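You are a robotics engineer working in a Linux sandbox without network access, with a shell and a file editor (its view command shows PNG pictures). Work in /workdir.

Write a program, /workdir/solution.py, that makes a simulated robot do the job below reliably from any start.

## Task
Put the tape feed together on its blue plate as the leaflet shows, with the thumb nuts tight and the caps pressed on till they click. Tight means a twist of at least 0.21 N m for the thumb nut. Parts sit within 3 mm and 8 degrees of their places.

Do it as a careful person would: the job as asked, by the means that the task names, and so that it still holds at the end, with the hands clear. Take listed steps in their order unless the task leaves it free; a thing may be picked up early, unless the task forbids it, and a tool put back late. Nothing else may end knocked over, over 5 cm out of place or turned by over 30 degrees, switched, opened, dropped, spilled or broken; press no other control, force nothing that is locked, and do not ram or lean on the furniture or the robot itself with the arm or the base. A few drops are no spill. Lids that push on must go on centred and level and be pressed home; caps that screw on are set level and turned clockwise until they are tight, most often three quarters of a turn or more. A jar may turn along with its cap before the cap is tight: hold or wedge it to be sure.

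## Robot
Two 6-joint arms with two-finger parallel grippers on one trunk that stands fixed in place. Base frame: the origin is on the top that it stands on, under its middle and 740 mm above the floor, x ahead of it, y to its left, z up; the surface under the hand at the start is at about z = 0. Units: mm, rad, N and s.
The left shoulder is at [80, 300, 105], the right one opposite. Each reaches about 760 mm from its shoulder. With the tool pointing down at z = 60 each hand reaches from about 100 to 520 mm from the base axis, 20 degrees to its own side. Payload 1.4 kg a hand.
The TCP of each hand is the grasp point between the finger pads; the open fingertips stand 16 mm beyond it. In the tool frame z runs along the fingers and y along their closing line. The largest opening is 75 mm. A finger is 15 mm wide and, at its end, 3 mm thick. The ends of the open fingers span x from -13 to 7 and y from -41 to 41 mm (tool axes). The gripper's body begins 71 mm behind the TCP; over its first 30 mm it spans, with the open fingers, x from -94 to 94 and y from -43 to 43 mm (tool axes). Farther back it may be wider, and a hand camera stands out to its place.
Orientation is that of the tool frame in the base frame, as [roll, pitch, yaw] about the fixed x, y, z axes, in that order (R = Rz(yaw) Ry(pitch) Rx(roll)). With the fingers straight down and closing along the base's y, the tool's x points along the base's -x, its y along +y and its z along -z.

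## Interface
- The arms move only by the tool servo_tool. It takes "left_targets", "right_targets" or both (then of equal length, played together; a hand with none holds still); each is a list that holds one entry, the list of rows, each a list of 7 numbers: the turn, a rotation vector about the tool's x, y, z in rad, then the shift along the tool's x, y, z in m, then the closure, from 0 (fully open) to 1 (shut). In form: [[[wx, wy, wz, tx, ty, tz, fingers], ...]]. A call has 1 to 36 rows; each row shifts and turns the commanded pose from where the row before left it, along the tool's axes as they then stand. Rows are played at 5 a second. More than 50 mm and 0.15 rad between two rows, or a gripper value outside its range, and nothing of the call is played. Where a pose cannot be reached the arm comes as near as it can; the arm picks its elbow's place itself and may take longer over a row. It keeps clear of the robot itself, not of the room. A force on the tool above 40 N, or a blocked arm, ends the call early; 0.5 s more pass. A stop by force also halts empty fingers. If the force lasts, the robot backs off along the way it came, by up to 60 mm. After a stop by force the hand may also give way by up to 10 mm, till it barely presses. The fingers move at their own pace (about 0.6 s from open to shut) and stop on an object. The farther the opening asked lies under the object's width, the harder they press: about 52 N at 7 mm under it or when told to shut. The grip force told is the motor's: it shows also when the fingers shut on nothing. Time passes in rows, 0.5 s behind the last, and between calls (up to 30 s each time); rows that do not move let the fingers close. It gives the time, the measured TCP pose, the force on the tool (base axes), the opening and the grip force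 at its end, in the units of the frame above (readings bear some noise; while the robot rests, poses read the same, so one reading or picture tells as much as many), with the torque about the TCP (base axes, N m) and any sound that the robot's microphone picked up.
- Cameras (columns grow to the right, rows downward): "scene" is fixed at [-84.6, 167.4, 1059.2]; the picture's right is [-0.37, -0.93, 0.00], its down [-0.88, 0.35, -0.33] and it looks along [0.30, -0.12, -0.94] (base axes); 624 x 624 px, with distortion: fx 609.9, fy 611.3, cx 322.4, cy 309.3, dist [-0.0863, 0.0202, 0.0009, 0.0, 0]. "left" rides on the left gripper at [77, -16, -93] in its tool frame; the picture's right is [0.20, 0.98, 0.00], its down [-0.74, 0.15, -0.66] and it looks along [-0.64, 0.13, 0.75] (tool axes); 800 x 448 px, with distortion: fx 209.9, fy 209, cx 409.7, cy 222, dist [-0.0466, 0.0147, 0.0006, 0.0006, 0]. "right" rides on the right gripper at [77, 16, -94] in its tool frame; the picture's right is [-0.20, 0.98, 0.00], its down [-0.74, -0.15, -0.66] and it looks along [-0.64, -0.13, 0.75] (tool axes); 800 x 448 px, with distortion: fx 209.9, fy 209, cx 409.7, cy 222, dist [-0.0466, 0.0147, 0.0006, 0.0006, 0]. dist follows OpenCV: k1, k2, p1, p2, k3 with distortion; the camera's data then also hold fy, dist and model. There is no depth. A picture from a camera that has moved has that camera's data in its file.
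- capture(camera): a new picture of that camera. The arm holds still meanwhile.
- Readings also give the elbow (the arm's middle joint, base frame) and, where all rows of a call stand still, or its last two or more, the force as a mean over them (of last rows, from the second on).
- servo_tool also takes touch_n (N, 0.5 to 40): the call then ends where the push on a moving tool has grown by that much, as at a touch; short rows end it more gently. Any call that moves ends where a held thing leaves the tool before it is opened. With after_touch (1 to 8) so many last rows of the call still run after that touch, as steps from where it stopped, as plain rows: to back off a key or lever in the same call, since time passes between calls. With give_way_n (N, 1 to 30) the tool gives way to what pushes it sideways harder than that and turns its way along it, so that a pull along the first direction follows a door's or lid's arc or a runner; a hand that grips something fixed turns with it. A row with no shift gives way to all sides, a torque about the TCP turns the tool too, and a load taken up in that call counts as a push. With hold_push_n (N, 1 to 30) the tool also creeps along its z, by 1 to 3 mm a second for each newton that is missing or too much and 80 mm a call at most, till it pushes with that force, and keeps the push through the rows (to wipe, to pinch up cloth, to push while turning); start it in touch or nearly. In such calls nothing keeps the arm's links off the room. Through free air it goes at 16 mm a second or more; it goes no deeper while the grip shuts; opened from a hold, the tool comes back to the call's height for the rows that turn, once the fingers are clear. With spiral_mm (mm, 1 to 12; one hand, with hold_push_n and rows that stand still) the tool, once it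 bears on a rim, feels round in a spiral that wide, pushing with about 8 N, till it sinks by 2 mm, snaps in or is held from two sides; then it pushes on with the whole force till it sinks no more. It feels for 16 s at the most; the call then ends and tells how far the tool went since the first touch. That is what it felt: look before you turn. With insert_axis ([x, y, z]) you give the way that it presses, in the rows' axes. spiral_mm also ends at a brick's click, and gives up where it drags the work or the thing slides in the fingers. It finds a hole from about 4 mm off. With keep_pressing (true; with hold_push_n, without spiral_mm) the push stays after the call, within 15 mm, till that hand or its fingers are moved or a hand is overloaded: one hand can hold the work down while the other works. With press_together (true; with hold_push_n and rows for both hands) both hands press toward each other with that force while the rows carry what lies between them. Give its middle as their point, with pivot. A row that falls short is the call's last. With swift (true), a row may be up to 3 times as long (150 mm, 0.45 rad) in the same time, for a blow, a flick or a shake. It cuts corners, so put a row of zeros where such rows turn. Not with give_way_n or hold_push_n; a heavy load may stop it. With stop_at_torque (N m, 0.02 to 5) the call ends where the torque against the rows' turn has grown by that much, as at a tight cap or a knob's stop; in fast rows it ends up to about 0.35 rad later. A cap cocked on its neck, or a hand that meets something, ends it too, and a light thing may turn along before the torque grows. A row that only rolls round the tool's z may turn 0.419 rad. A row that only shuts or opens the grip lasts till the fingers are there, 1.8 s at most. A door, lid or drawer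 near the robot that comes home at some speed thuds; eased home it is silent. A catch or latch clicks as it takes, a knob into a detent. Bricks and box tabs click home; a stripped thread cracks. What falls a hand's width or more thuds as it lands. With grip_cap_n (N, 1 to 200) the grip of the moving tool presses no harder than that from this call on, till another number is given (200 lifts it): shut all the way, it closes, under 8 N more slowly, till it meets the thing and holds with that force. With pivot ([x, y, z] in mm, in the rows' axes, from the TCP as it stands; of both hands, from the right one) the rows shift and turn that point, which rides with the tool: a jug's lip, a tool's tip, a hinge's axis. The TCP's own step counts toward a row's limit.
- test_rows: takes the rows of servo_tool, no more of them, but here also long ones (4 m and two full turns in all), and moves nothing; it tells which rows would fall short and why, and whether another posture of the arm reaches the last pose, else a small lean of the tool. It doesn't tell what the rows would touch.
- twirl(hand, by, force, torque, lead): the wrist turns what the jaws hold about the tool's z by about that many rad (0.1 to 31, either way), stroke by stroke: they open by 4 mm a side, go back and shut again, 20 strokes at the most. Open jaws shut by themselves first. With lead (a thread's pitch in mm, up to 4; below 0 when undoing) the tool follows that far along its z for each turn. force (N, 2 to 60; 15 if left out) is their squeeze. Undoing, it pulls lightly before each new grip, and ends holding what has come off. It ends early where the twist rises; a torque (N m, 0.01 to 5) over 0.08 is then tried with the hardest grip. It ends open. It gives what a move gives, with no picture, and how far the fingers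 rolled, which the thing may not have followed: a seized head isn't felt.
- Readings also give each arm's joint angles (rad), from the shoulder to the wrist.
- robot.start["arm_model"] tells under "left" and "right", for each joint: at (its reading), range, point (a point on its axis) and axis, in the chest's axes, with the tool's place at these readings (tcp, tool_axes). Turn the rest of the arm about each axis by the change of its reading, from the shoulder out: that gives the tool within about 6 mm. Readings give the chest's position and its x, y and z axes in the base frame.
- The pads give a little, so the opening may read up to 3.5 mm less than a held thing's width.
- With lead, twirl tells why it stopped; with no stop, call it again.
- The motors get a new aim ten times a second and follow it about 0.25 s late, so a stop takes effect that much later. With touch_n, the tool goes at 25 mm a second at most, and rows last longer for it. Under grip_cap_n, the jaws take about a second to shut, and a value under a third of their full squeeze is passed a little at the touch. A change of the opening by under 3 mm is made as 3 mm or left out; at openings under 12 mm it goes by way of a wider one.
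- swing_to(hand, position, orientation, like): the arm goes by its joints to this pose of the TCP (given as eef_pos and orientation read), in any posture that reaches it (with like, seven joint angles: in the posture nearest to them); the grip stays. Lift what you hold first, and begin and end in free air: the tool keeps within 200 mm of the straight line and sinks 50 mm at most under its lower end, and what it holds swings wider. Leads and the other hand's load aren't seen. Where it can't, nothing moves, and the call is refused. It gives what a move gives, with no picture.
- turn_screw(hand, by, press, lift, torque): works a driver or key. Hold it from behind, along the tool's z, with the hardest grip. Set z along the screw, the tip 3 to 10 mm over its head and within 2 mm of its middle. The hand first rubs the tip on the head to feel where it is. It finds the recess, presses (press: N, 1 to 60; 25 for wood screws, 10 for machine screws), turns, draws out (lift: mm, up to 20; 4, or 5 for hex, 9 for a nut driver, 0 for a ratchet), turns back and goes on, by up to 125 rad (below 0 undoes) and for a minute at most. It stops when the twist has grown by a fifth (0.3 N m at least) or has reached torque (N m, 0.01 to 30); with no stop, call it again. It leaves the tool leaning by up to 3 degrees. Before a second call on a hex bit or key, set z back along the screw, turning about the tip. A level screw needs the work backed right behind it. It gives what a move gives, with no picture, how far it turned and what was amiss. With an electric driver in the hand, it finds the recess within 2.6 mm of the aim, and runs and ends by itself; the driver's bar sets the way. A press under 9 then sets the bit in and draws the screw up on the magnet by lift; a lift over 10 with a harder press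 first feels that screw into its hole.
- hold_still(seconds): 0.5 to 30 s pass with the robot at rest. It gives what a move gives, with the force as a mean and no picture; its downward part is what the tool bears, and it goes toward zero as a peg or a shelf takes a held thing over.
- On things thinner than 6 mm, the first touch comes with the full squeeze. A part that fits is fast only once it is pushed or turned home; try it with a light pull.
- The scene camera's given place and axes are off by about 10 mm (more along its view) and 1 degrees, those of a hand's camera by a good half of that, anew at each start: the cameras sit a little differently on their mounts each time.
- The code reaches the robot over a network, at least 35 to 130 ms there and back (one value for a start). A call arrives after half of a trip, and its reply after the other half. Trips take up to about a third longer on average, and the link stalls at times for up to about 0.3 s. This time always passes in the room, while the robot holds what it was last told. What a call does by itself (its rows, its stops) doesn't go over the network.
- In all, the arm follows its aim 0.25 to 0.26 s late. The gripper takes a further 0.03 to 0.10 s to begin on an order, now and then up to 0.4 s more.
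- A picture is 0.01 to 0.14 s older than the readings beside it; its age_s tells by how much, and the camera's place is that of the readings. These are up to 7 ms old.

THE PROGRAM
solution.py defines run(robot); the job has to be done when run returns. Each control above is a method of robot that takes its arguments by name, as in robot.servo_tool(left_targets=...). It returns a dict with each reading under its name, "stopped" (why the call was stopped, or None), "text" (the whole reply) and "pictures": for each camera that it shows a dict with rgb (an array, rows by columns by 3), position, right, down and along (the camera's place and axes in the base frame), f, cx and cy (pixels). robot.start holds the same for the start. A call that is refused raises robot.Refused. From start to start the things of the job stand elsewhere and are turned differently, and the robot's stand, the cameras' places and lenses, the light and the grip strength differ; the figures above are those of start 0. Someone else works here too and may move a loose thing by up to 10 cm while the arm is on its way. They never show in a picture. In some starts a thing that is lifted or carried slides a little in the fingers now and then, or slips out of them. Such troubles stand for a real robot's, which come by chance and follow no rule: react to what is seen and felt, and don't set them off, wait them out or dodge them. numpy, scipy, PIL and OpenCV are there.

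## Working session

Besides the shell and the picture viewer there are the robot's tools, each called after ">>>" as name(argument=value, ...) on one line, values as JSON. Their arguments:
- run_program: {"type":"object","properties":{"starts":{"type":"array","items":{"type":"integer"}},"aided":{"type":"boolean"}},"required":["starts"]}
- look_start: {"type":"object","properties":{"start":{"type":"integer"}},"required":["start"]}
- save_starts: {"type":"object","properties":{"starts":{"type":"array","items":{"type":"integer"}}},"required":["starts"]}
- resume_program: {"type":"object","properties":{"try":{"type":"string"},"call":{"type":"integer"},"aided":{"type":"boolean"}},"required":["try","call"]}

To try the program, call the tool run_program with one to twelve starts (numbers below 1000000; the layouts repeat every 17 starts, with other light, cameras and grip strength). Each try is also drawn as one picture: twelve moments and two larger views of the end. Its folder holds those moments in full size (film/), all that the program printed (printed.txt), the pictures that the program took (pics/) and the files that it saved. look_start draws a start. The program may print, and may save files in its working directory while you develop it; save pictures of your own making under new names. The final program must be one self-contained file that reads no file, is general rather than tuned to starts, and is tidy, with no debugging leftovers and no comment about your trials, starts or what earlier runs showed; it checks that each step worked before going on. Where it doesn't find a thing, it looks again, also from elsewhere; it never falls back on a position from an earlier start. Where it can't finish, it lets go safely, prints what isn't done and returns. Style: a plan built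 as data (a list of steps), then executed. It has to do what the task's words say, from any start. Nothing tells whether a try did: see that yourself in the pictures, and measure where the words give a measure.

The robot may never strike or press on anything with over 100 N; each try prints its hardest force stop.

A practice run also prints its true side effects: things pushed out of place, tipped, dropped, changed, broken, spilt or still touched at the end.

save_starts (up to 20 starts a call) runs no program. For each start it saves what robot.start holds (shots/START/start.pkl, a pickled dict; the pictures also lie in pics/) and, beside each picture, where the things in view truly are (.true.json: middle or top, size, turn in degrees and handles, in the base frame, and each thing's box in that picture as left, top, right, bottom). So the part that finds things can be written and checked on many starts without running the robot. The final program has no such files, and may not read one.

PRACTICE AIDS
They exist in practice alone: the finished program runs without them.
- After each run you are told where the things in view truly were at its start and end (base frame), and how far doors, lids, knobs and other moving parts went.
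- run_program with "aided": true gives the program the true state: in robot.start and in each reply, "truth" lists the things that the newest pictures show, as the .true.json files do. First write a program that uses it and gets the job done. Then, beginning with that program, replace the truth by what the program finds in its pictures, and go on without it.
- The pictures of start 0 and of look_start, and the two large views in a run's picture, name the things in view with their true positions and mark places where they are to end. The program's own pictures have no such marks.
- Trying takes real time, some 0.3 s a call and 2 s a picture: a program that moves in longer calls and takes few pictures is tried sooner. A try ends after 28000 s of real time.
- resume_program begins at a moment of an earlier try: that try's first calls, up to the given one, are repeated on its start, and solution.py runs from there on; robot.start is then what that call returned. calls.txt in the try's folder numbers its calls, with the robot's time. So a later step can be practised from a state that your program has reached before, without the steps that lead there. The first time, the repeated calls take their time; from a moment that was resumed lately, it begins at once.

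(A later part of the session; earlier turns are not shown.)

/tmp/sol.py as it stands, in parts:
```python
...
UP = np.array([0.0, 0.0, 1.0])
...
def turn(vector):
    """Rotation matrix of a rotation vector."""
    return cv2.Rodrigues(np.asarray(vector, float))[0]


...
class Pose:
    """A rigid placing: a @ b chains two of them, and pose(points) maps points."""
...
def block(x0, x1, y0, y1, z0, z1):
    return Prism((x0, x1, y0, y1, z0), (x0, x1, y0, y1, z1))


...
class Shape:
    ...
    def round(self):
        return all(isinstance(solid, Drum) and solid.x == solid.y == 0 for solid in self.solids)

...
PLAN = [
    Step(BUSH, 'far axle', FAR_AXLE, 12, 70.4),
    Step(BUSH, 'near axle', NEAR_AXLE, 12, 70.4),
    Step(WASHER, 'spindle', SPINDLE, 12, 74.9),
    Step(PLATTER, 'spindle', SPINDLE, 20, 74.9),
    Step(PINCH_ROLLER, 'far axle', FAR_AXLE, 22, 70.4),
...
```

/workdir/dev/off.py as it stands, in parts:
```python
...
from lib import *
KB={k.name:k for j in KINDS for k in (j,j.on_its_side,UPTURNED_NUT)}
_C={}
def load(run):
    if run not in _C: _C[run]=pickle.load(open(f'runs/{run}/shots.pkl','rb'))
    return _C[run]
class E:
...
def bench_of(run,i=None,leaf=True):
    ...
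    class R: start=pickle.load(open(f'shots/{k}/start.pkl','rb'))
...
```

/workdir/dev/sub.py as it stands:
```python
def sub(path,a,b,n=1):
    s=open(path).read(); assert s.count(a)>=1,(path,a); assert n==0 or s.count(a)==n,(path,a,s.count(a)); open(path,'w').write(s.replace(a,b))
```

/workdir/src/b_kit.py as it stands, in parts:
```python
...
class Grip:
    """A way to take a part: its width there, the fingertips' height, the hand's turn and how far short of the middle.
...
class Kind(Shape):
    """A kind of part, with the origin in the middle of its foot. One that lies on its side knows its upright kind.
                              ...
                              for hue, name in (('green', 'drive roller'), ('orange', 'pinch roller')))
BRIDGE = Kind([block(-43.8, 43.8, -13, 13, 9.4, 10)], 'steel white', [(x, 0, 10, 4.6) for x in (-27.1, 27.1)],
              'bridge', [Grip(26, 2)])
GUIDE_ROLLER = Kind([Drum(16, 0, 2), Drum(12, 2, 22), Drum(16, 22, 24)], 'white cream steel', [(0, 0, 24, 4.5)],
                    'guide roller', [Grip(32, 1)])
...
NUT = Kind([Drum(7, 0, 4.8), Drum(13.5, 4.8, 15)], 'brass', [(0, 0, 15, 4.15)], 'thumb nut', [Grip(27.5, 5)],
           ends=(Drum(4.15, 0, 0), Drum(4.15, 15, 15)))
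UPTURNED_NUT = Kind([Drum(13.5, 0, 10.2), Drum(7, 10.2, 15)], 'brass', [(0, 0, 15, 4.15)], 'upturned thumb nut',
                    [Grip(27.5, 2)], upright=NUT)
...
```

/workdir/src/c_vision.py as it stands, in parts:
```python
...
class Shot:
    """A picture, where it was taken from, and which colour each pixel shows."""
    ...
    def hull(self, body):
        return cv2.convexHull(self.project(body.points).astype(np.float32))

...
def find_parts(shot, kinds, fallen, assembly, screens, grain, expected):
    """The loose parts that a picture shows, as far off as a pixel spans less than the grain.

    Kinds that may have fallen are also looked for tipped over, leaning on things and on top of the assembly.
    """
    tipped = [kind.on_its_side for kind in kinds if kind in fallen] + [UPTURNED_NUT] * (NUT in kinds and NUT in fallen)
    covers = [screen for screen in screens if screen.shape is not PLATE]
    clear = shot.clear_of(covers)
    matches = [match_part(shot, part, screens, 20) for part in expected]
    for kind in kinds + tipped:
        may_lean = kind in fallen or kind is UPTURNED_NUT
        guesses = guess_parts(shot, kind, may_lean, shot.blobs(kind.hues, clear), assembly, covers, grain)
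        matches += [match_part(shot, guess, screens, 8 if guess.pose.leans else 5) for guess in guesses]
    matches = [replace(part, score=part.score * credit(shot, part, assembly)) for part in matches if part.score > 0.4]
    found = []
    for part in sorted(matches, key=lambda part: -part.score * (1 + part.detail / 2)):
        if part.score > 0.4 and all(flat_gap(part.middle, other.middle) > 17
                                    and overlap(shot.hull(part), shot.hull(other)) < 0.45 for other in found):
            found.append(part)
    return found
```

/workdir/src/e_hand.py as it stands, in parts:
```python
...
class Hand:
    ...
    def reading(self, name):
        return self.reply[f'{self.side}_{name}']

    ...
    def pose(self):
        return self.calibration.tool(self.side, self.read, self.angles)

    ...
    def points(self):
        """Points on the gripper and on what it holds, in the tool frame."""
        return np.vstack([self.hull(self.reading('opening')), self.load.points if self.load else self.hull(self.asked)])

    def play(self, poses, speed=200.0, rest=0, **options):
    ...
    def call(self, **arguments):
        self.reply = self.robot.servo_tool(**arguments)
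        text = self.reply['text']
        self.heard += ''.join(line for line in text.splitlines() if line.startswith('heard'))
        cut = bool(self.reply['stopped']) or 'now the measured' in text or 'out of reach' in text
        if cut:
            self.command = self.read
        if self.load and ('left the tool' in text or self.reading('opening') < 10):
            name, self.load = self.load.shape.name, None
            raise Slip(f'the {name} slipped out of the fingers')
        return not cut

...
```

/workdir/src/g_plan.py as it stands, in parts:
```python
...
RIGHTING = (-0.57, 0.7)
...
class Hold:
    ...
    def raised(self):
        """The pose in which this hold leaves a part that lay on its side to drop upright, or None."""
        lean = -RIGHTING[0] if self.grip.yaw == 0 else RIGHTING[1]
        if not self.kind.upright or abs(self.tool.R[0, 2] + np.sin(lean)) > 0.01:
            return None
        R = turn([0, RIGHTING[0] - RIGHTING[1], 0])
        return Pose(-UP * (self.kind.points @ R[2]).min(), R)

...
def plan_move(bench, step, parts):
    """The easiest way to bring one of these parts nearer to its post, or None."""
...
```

View /workdir/v/a.png

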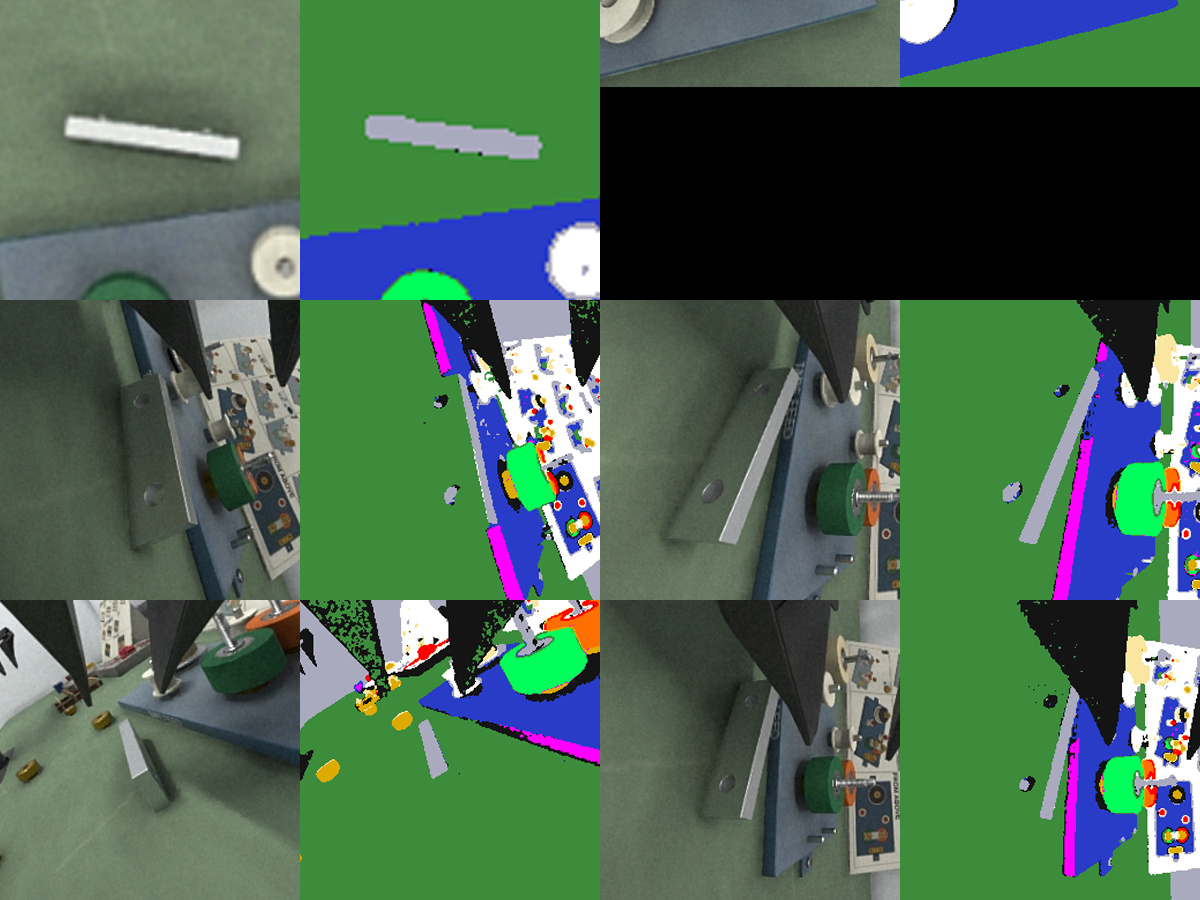

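```bash
cd /workdir && python - <<'E'
import sys
sys.path.insert(0,'dev')
from sub import sub
sub('src/b_kit.py', """BRIDGE = Kind([block(-43.8, 43.8, -13, 13, 9.4, 10)], 'steel white', [(x, 0, 10, 4.6) for x in (-27.1, 27.1)],
              'bridge', [Grip(26, 2)])
""", """# The bridge's sides mirror what is round it, so only its upper face stands for it.
BRIDGE = Kind([block(-43.8, 43.8, -13, 13, 9.4, 10)], 'steel white', [(x, 0, 10, 4.6) for x in (-27.1, 27.1)],
              'bridge', [Grip(26, 2)])
BRIDGE_ON_EDGE = Kind([block(-43.8, 43.8, -5, 5, 25.4, 26)], 'steel white', [], 'bridge on its edge', [Grip(10, 16)],
                      upright=BRIDGE)
""")
sub('src/c_vision.py', """    tipped = [kind.on_its_side for kind in kinds if kind in fallen] + [UPTURNED_NUT] * (NUT in kinds and NUT in fallen)
""", """    tipped = [kind.on_its_side for kind in kinds if kind in fallen]
    tipped += [kind for kind in (UPTURNED_NUT, BRIDGE_ON_EDGE) if kind.upright in kinds and kind.upright in fallen]
""")
sub('src/g_plan.py', """        lean = -RIGHTING[0] if""", """        if self.kind is BRIDGE_ON_EDGE:
            return Pose(3 * UP, turn([0.65, 0, 0]))
        lean = -RIGHTING[0] if""")
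sub('src/g_plan.py', '"""The pose in which this hold leaves a part that lay on its side to drop upright, or None."""', '"""The pose in which this hold leaves a part that had tipped over to settle upright, or None."""')
sub('src/e_hand.py', """        return np.vstack([self.hull(self.reading('opening')), self.load.points if self.load else self.hull(self.asked)])
""", """        if not self.load:
            return np.vstack([self.hull(self.reading('opening')), self.hull(self.asked)])
        foot = self.load.pose(self.load.shape.points * (1, 1, 0))
        return np.vstack([self.hull(self.reading('opening')), self.load.points, foot])
""")
sub('src/e_hand.py', "self.reading('opening') < 10):", "self.reading('opening') < min(self.asked + 3, 10)):")
sub('dev/off.py', "UPTURNED_NUT)}", "UPTURNED_NUT,BRIDGE_ON_EDGE)}")
E
cat > dev/t62.py <<'E'
import sys; sys.path.insert(0,'dev')
from off import *
import json
from PIL import Image
run='055_start124'; ims=[]
c=pickle.load(open(f'runs/{run}/cal.pkl','rb'))
f=sorted(glob.glob(f'runs/{run}/pics/*scene.png'))[-1]; pic=json.load(open(f[:-4]+'.json')); pic['rgb']=np.array(Image.open(f).convert('RGB'))
sc=Shot(pic,Pose(*c['scene_pose'])); P=np.array([249,-17,13.]); asm=E(run,90).assembly
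def show(tag,shot,screens,grain,asm):
    t=time.time(); r=find_parts(shot,[BRIDGE],{BRIDGE},asm,screens+asm,grain,())
    print(tag,[(p.shape.name,p.pose.p.round(),round(p.pose.yaw,2),round(p.pose.tilt,2),round(p.score,2),round(p.detail,2)) for p in r],'%.1fs'%(time.time()-t)); return r
r=show('scene',sc,[],3,asm)
for i in (81,84,85,90,91,92,93):
    e=E(run,i); show(i,e.shot,[e.fingers],1.5,e.assembly)
b=bench_of(run,90); b.loose=[p for p in b.loose if p.shape.family is not BRIDGE]+r[:1]
t=time.time(); m=plan_move(b,PLAN[9],r[:1]); print('    move',m and (round(m.cost,1),m.hold.hand.side,round(m.hold.lean,2),m.hold.grip,m.final,m.target.p,m.target.R[:,2]),time.time()-t)
E
grep -n " 60[0-9]\.[0-9] s" runs/055_start124/calls.txt
```

```text
482:482 601.6 s servo_tool
483:483 601.8 s capture
484:484 607.4 s servo_tool
485:485 607.5 s capture
```

>>> save_starts(starts=[124])

```text
shots/124: start.pkl, pics/000_scene.true.json, pics/000_right.true.json, pics/000_left.true.json
```

```bash
cd /workdir && python dev/t62.py | cut -c1-600
```

```text
scene [('bridge on its edge', array([240., -15.,   0.]), 1.33, 0.0, 1.0, 0.0), ('bridge', array([42., -8., 33.]), 2.58, 1.28, 0.52, 0.07), ('bridge', array([ 609., -582.,   17.]), 0.04, 0.59, 0.53, 0.0), ('bridge', array([-6., 30., 33.]), 2.24, 1.18, 0.46, 0.1), ('bridge', array([523., 532.,  19.]), 1.11, 0.68, 0.48, 0.0), ('bridge on its side', array([-53.,  23.,  -0.]), -0.71, 0.0, 0.43, 0.0)] 5.7s
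81 [('bridge', array([ 538., -252.,    2.]), 1.68, 0.0, 1.0, 0.13)] 0.7s
84 [('bridge', array([214., -24.,   0.]), 1.05, 0.0, 1.0, 0.13)] 1.2s
85 [('bridge', array([215., -24.,  -0.]), 1.05, 0.0, 1.0, 0.16), ('bridge', array([275.,  33.,  45.]), 0.82, 0.29, 0.41, 0.07)] 0.9s
90 [] 0.2s
91 [('bridge on its edge', array([247., -13.,  -2.]), 1.33, 0.0, 0.94, 0.0)] 0.6s
92 [('bridge on its edge', array([241., -11.,  -1.]), 1.34, 0.0, 1.0, 0.0)] 0.7s
93 [('bridge on its edge', array([246., -14.,  -2.]), 1.32, 0.0, 1.0, 0.0), ('bridge', array([294.,  38.,  42.]), 0.32, 0.22, 0.62, 0.14)] 0.9s
    move (np.float64(0.2), 'right', 0.0, Grip(width=10, tips=16, yaw=0.0, back=0.0, skew=0.0, slant=0.0, spare=24.0), False, array([ 240., -200.,    3.]), array([ 0.29, -0.53,  0.8 ])) 6.699162721633911
```

```bash
cd /workdir; ls; cat mk.sh; cat dev/cases.txt; wc -l src/*.py
```

```text
dev
mk.sh
old
pics
runs
shots
solution.py
src
start0
v
#!/bin/bash
cd /workdir; cat src/*.py "$@" > solution.py; python -c "import ast;ast.parse(open('solution.py').read())"
[(98,16,16,1007.6,'050_start98'), (11, 16, 16, 1295.6, '038_start11')]
  282 src/a_geometry.py
  149 src/b_kit.py
  397 src/c_vision.py
  137 src/d_model.py
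  244 src/e_hand.py
  210 src/f_bench.py
  216 src/g_plan.py
  277 src/h_steps.py
  142 src/i_run.py
 2054 total
```

```bash
cd /workdir; cat dev/resume.py; cat dev/trace.py; cat dev/st.sh
```

```text
# experiment: go on from the end of a failed try
CASES=eval(open('/workdir/dev/cases.txt').read())
def _run(robot):
    now=robot.hold_still(seconds=0.5)
    k,first,last,_,src=min(CASES,key=lambda c:abs(c[3]-now['time_s']))
    class R: start=pickle.load(open(f'/workdir/shots/{k}/start.pkl','rb'))
    bench=Bench(R,[s.kind for s in PLAN]); bench.robot=robot
    for hand in bench.hands: hand.robot=robot; hand.reply=now; hand.command=hand.read
    for s in PLAN[:first]: bench.tick_off(s.kind,s.place)
    c=pickle.load(open(f'/workdir/runs/{src}/cal.pkl','rb')); BENCH[0]=bench; Calibration.add=lambda *a:None
    bench.calibration.values=c['values']; bench.calibration.first_plate=Pose(*c['first']); bench.scene.pose=Pose(*c['scene_pose']); bench.bare=c['bare']
    bench.fixtures.append(Body(LEAFLET,Pose(*c['leaflet']))); pickle.dump(c,open('cal.pkl','wb'))
    bench.survey(PLAN[first].kind)
    try:
        for s in PLAN[first:last+1]: carry_out(bench,s)
        print('done')
    except Mishap as m:
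        print('FAILED',m); log('FAILED',m); bench.park()
        SHOTS.append(dict(SHOTS[-1],pic=bench.robot.capture(camera='scene')['pictures']['scene'],cam=_pk(bench.scene.pose),tag=TAG[0]+':scene'))
    withdraw(bench)


# ======== development tracing (not part of the final program)
import pickle, time, traceback, functools
np.set_printoptions(linewidth=220, suppress=True, precision=1)
LOG=open('log.txt','w'); SHOTS=[]; TAG=['cal']; NOW=[0.0]; BENCH=[None]
def log(*a): print('%6.0f'%NOW[0],*a,file=LOG,flush=True)
def _pk(p): return (p.p,p.R)
def _look(self):
    r=self.robot.capture(camera=self.side); picture=r['pictures'][self.side]
    s=Shot(picture, self.pose @ self.calibration.mount(self.side))
    SHOTS.append(dict(pic=picture,side=self.side,cam=_pk(s.pose),tool=_pk(self.pose),opening=self.reading('opening'),truth=r.get('truth'),tag=TAG[0],t=self.reply['time_s'],
        plate=_pk(self.calibration.plate),load=self.load and (self.load.shape.name,self.load.pose.p,self.load.pose.R),
        read=_pk(self.read),angles=self.angles,reply={k:v for k,v in self.reply.items() if k.startswith(self.side)},
        seated=[(b.shape.name,*_pk(b.pose)) for b in BENCH[0].seated], loose=[(b.shape.name,*_pk(b.pose),b.score) for b in BENCH[0].loose]))
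    log('    shot',len(SHOTS)-1,TAG[0])
    return s
Hand.look=_look
KINDS=tuple(dict.fromkeys(s.kind for s in PLAN))
KEYS=('stops so far','time_s','left_','right_','chest ')
_call=Hand.call
VERBOSE=[False]
def _traced_call(self,**a):
    try: return _call(self,**a)
    finally:
        NOW[0]=self.reply['time_s']
        extra=[l for l in self.reply['text'].split('\n') if not l.startswith(KEYS) and 'joints allow' not in l]
        if extra or self.reply['stopped']: log('    >>',self.reply['stopped'],extra)
        if VERBOSE[0]:
            q=BENCH[0].calibration.plate.inverse@self.pose
            log('      .',len(a[self.side+'_targets'][0]),'p',q.p,'yaw %.2f'%q.yaw,'lag',self.read.p-self.command.p,'F',self.reading('force'),'T',self.reading('wrist_torque'),'op',self.reading('opening'),self.reading('gripper_force'))
Hand.call=_traced_call
def _fmt(x):
    if isinstance(x,Pose): return '%s yaw %.2f'%(x.p,x.yaw)
    if isinstance(x,Move): return 'cost %.1f %s lean %.2f grip(%g,%g%s) from %s score %.2f to %s final %s'%(x.cost,x.hold.hand.side,x.hold.lean,x.hold.grip.width,x.hold.grip.back,',slant'*bool(x.hold.grip.slant)+',skew'*bool(x.hold.grip.skew)+',tight'*(x.hold.grip.spare<20)+',LYING'*bool(x.hold.kind.upright),_fmt(x.source),x.part.score,_fmt(x.target),x.final)
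    if isinstance(x,Part): return '%s %s sc %.2f gr %.2f'%(x.shape.name,_fmt(x.pose),x.score,x.grain)
    if isinstance(x,float): return '%.2f'%x
    if isinstance(x,(list,tuple)): return '['+', '.join(_fmt(y) for y in x)+']'
    return str(x)
def _trace(name,owner=None,verbose=None,tag=False):
    f=getattr(owner,name) if owner else globals()[name]
    @functools.wraps(f)
    def g(*a,**k):
        old,oldtag=VERBOSE[0],TAG[0]
        if verbose is not None: VERBOSE[0]=verbose
        if tag: TAG[0]=TAG[0].split(':')[0]+':'+name
        try:
            r=f(*a,**k); log('  ',name,'->',_fmt(r)); return r
        except Exception as e:
            log('  ',name,'!!',repr(e)); raise
        finally: VERBOSE[0],TAG[0]=old,oldtag
    setattr(owner,name,g) if owner else globals().__setitem__(name,g)
    return f,g
for n in ('allowed_move','stroke_range_',): 
    if n in globals(): _trace(n)
_new=dict([_trace('pick_up',tag=True),_trace('set_down',tag=True),_trace('recover',tag=True,verbose=True),_trace('thread_on',tag=True),_trace('lower'),
  _trace('press_home',tag=True,verbose=True),_trace('screw_down',tag=True,verbose=True),_trace('tighten'),_trace('height_on_post',tag=True),_trace('take_on_post',tag=True,verbose=True),_trace('search',Bench,tag=True),_trace('survey',Bench)])
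for s in PLAN:
    if s.fasten in _new: object.__setattr__(s,'fasten',_new[s.fasten])
_take_hold=take_hold
def take_hold(hold,pose):
    try: _take_hold(hold,pose)
    finally: log('   take_hold off',(pose@hold.tool).inverse(hold.hand.pose.p),'op',hold.hand.reading('opening'),hold.hand.reading('gripper_force'))
_best_fit=best_fit; QUIET=[0]
def best_fit(shot,body,*a,**k):
    f=_best_fit(shot,body,*a,**k)
    if not QUIET[0]: log('      fit',getattr(body.shape,'name','plate'),'sup %.2f col %.2f sh %.2f'%(f.support,f.colour,f.share),'moved',body.pose.twist_to(f.pose)*[1,1,1,57.3,57.3,57.3])
    return f
_take_in=Bench.take_in
def _traced_take_in(self,*a,**k):
    QUIET[0]+=1
    try: r=_take_in(self,*a,**k)
    finally: QUIET[0]-=1
    log('   take_in',' | '.join('%s %.0f,%.0f %.2f'%(p.shape.name,*p.pose.p[:2],p.score) for p in r)); return r
Bench.take_in=_traced_take_in
_get_ready=Bench.get_ready
def _traced_get_ready(self):
    BENCH[0]=self; _get_ready(self)
    log('plate',_fmt(self.calibration.plate),'cal',self.calibration.values*np.r_[[57.3]*10,1,1,1,[57.3]*3,[57.3]*10,1,1,1,[57.3]*3,1,57.3,57.3,1,1,57.3])
    if len(self.fixtures)>3: log('leaflet',_fmt(self.calibration.plate.inverse@self.fixtures[3].pose))
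    pickle.dump(dict(leaflet=_pk(self.fixtures[-1].pose),values=self.calibration.values,first=_pk(self.calibration.first_plate),scene_pose=_pk(self.scene.pose),bare=self.bare),open('cal.pkl','wb'))
Bench.get_ready=_traced_get_ready
_carry_out=carry_out
def carry_out(bench,step):
    TAG[0]='%d'%PLAN.index(step); log('STEP',TAG[0],step)
    try: _carry_out(bench,step)
    except Exception:
        log(traceback.format_exc()); raise
_run=run
def run(robot):
    try: _run(robot)
    except Exception:
        log(traceback.format_exc()); raise
    finally:
        log('END'); pickle.dump(SHOTS,open('shots.pkl','wb'))
_thread_on2=thread_on
def thread_on(bench,step,hold):
    pose=_thread_on2(bench,step,hold); hand=hold.hand
    if BIAS:
        TAG[0]+=':bias'; shot=hand.look(); TAG[0]=TAG[0][:-5]; QUIET[0]+=1
        tool=hand.pose; axes = np.kron(np.eye(2), tool.R); prior = axes @ stiffness([4, 1, 0.05 if step.kind.soft else 3], [0.015, 0.04, 0.03]) @ axes.T
        part=Body(step.kind,tool@hand.load.pose); plate,*parts=bench.assembly()
        f=best_fit(shot,part,prior,hand.screens()[:1],6); g=best_fit(shot,plate,camera_doubt(shot,plate,2.5,0.01),hand.screens()+parts+bench.loose)
        QUIET[0]-=1
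        Y=turn(UP*tool.yaw); d=lambda p: ((p.p-g.pose(step.place.p))@Y)
        log('   bias',step.kind.name.replace(' ','_'),hand.side,'%.2f %.2f %.2f'%tuple(d(part.pose)),'refit %.2f %.2f %.2f'%tuple(d(f.pose)),'sup %.2f %.2f'%(f.support,g.support))
    return pose
BIAS=False
#!/bin/bash
# dev/st.sh RUN STEP [maxlines]
awk -v s="STEP $2 " -v n="STEP $(($2+1)) " 'index($0,s){f=1} index($0,n){f=0} f' runs/$1/log.txt | grep -v "      fit\|      \. \|take_in $\|-> None\|take_hold off" | sed 's/  */ /g' | cut -c1-${W:-190} | head -${3:-60}
```

```bash
cd /workdir; echo "[(124,9,9,607.4,'055_start124')]" > dev/cases.txt; ./mk.sh dev/trace.py dev/resume.py; tail -5 runs/055_start124/calls.txt
```

```text
525 768.3 s test_rows
526 772.6 s test_rows
527 777.0 s test_rows
528 781.4 s test_rows
529 785.9 s test_rows
```

>>> resume_program(try="055_start124", call=484)

```text
start 124: the program ran to its end; ended at 751 s after 104 calls; force stops 0; side effects: none; picture: runs/057_start124/film.png
truly, at the start (base frame, mm): brake washer middle [351.0, 324.0, 4.0], turned -32.0 degrees; reel platter middle [340.0, 235.0, 12.0], turned -90.0 degrees; small tape reel middle [449.0, 184.0, 10.0], turned 116.0 degrees; keeper disc middle [463.0, 289.0, 8.0], turned 99.0 degrees; roller bush middle [202.0, -275.0, 5.0], turned 120.0 degrees; roller bush middle [480.0, -44.0, 5.0], turned -17.0 degrees; drive roller middle [206.0, -108.0, 11.0], turned 57.0 degrees; pinch roller middle [331.0, -175.0, 11.0], turned 102.0 degrees; roller bridge middle [533.0, -270.0, 5.0], turned -176.0 degrees; guide roller middle [429.0, -253.0, 12.0], turned -151.0 degrees; guide roller middle [317.0, -383.0, 12.0], turned 34.0 degrees; tape guide middle [102.0, -4.0,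 20.0], turned 144.0 degrees; thumb nut middle [236.0, 322.0, 8.0], turned 160.0 degrees; thumb nut middle [255.0, 123.0, 8.0], turned -80.0 degrees; thumb nut middle [148.0, 134.0, 8.0], turned 137.0 degrees; post cap middle [82.0, -149.0, 8.0], turned -126.0 degrees
truly, at the end (base frame, mm): brake washer middle [380.0, 101.0, 16.0], turned -72.0 degrees; reel platter middle [380.0, 100.0, 32.0], turned -109.0 degrees; small tape reel middle [379.0, 101.0, 33.0], turned 54.0 degrees; keeper disc middle [463.0, 289.0, 8.0], turned 99.0 degrees; roller bush middle [338.0, -46.0, 17.0], turned -21.0 degrees; drive roller middle [337.0, -47.0, 33.0], turned 115.0 degrees; pinch roller middle [391.0, -46.0, 33.0], turned 112.0 degrees; roller bridge middle [364.0, -47.0, 50.0], turned 90.0 degrees; guide roller middle [410.0, 8.0, 32.0], turned -109.0 degrees; guide roller middle [317.0, 38.0, 32.0], turned 104.0 degrees; tape guide middle [102.0, -4.0, 20.0], turned 144.0 degrees; thumb nut middle [236.0, 322.0, 8.0], turned 160.0 degrees; thumb nut middle [255.0, 123.0, 8.0], turned -80.0 degrees; thumb nut middle [148.0, 134.0, 8.0], turned 137.0 degrees; post cap middle [82.0, -149.0, 8.0], turned -126.0 degrees; post cap middle [303.0, -295.0, 8.0], turned -75.0 degrees
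bridge on the axles: the bridge slipped out of the fingers
done
```

```bash
cd /workdir; W=230 dev/st.sh 057_start124 9 70; ./mk.sh
```

```text
 611 STEP 9 bridge on the axles
 611 allowed_move -> cost 0.5 right lean 0.00 grip(10,0,LYING) from [240.2 -14.6 0.2] yaw 1.33 score 1.00 to [ 340. -200. 3.] yaw 0.34 final False
 631 shot 0 9:pick_up
 631 take_in thumb nut 140,138 0.99 | tape guide 99,-4 0.95 | bridge on its edge 244,-15 1.00
 635 shot 1 9:pick_up
 642 shot 2 9:pick_up
 654 lower -> -0.34
 657 allowed_move -> cost 0.7 right lean 0.12 grip(26,0) from [ 340. -200. 0.] yaw 0.34 score 1.00 to [363.7 -37. 44.4] yaw 0.04 final True
 659 shot 3 9:pick_up
 659 take_in bridge 344,-207 1.00 | cap 310,-287 0.97
 666 shot 4 9:pick_up
 671 shot 5 9:pick_up
 673 >> stopped in row 7 (right hand): the held thing left the tool; the commanded pose is now the measured one ['stopped in row 7 (right hand): the held thing left the tool; the commanded pose is now the measured one']
 673 thread_on !! Slip('the bridge slipped out of the fingers')
 674 recover -> False
 676 shot 6 9:height_on_post
 679 shot 7 9:height_on_post
 684 shot 8 9:height_on_post
 689 take_in tape guide 95,-4 0.98 | thumb nut 137,137 1.00 | keeper 451,305 0.95 | bridge 371,-151 1.00 | cap 80,-150 1.00 | thumb nut 245,130 0.84 | thumb nut 220,330 0.84 | cap 309,-291 0.91 | bridge 42,-7 0.51 | bridge 609,-58
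 689 allowed_move -> cost 1.8 right lean 0.36 grip(26,0) from [ 371.2 -151.1 0.8] yaw 0.52 score 1.00 to [363.7 -37. 44.4] yaw 0.04 final True
 702 shot 9 9:pick_up
 702 take_in bridge 372,-148 1.00
 706 shot 10 9:pick_up
 711 shot 11 9:pick_up
 715 shot 12 9:thread_on
 722 lower -> 26.17
 724 shot 13 9:thread_on
 732 lower -> 24.71
 734 shot 14 9:thread_on
 742 lower -> 0.42
 742 thread_on -> [364.5 -36.1 44.9] yaw 0.03
 745 shot 15 9:height_on_post
 745 height_on_post -> 0.05
 751 END
```

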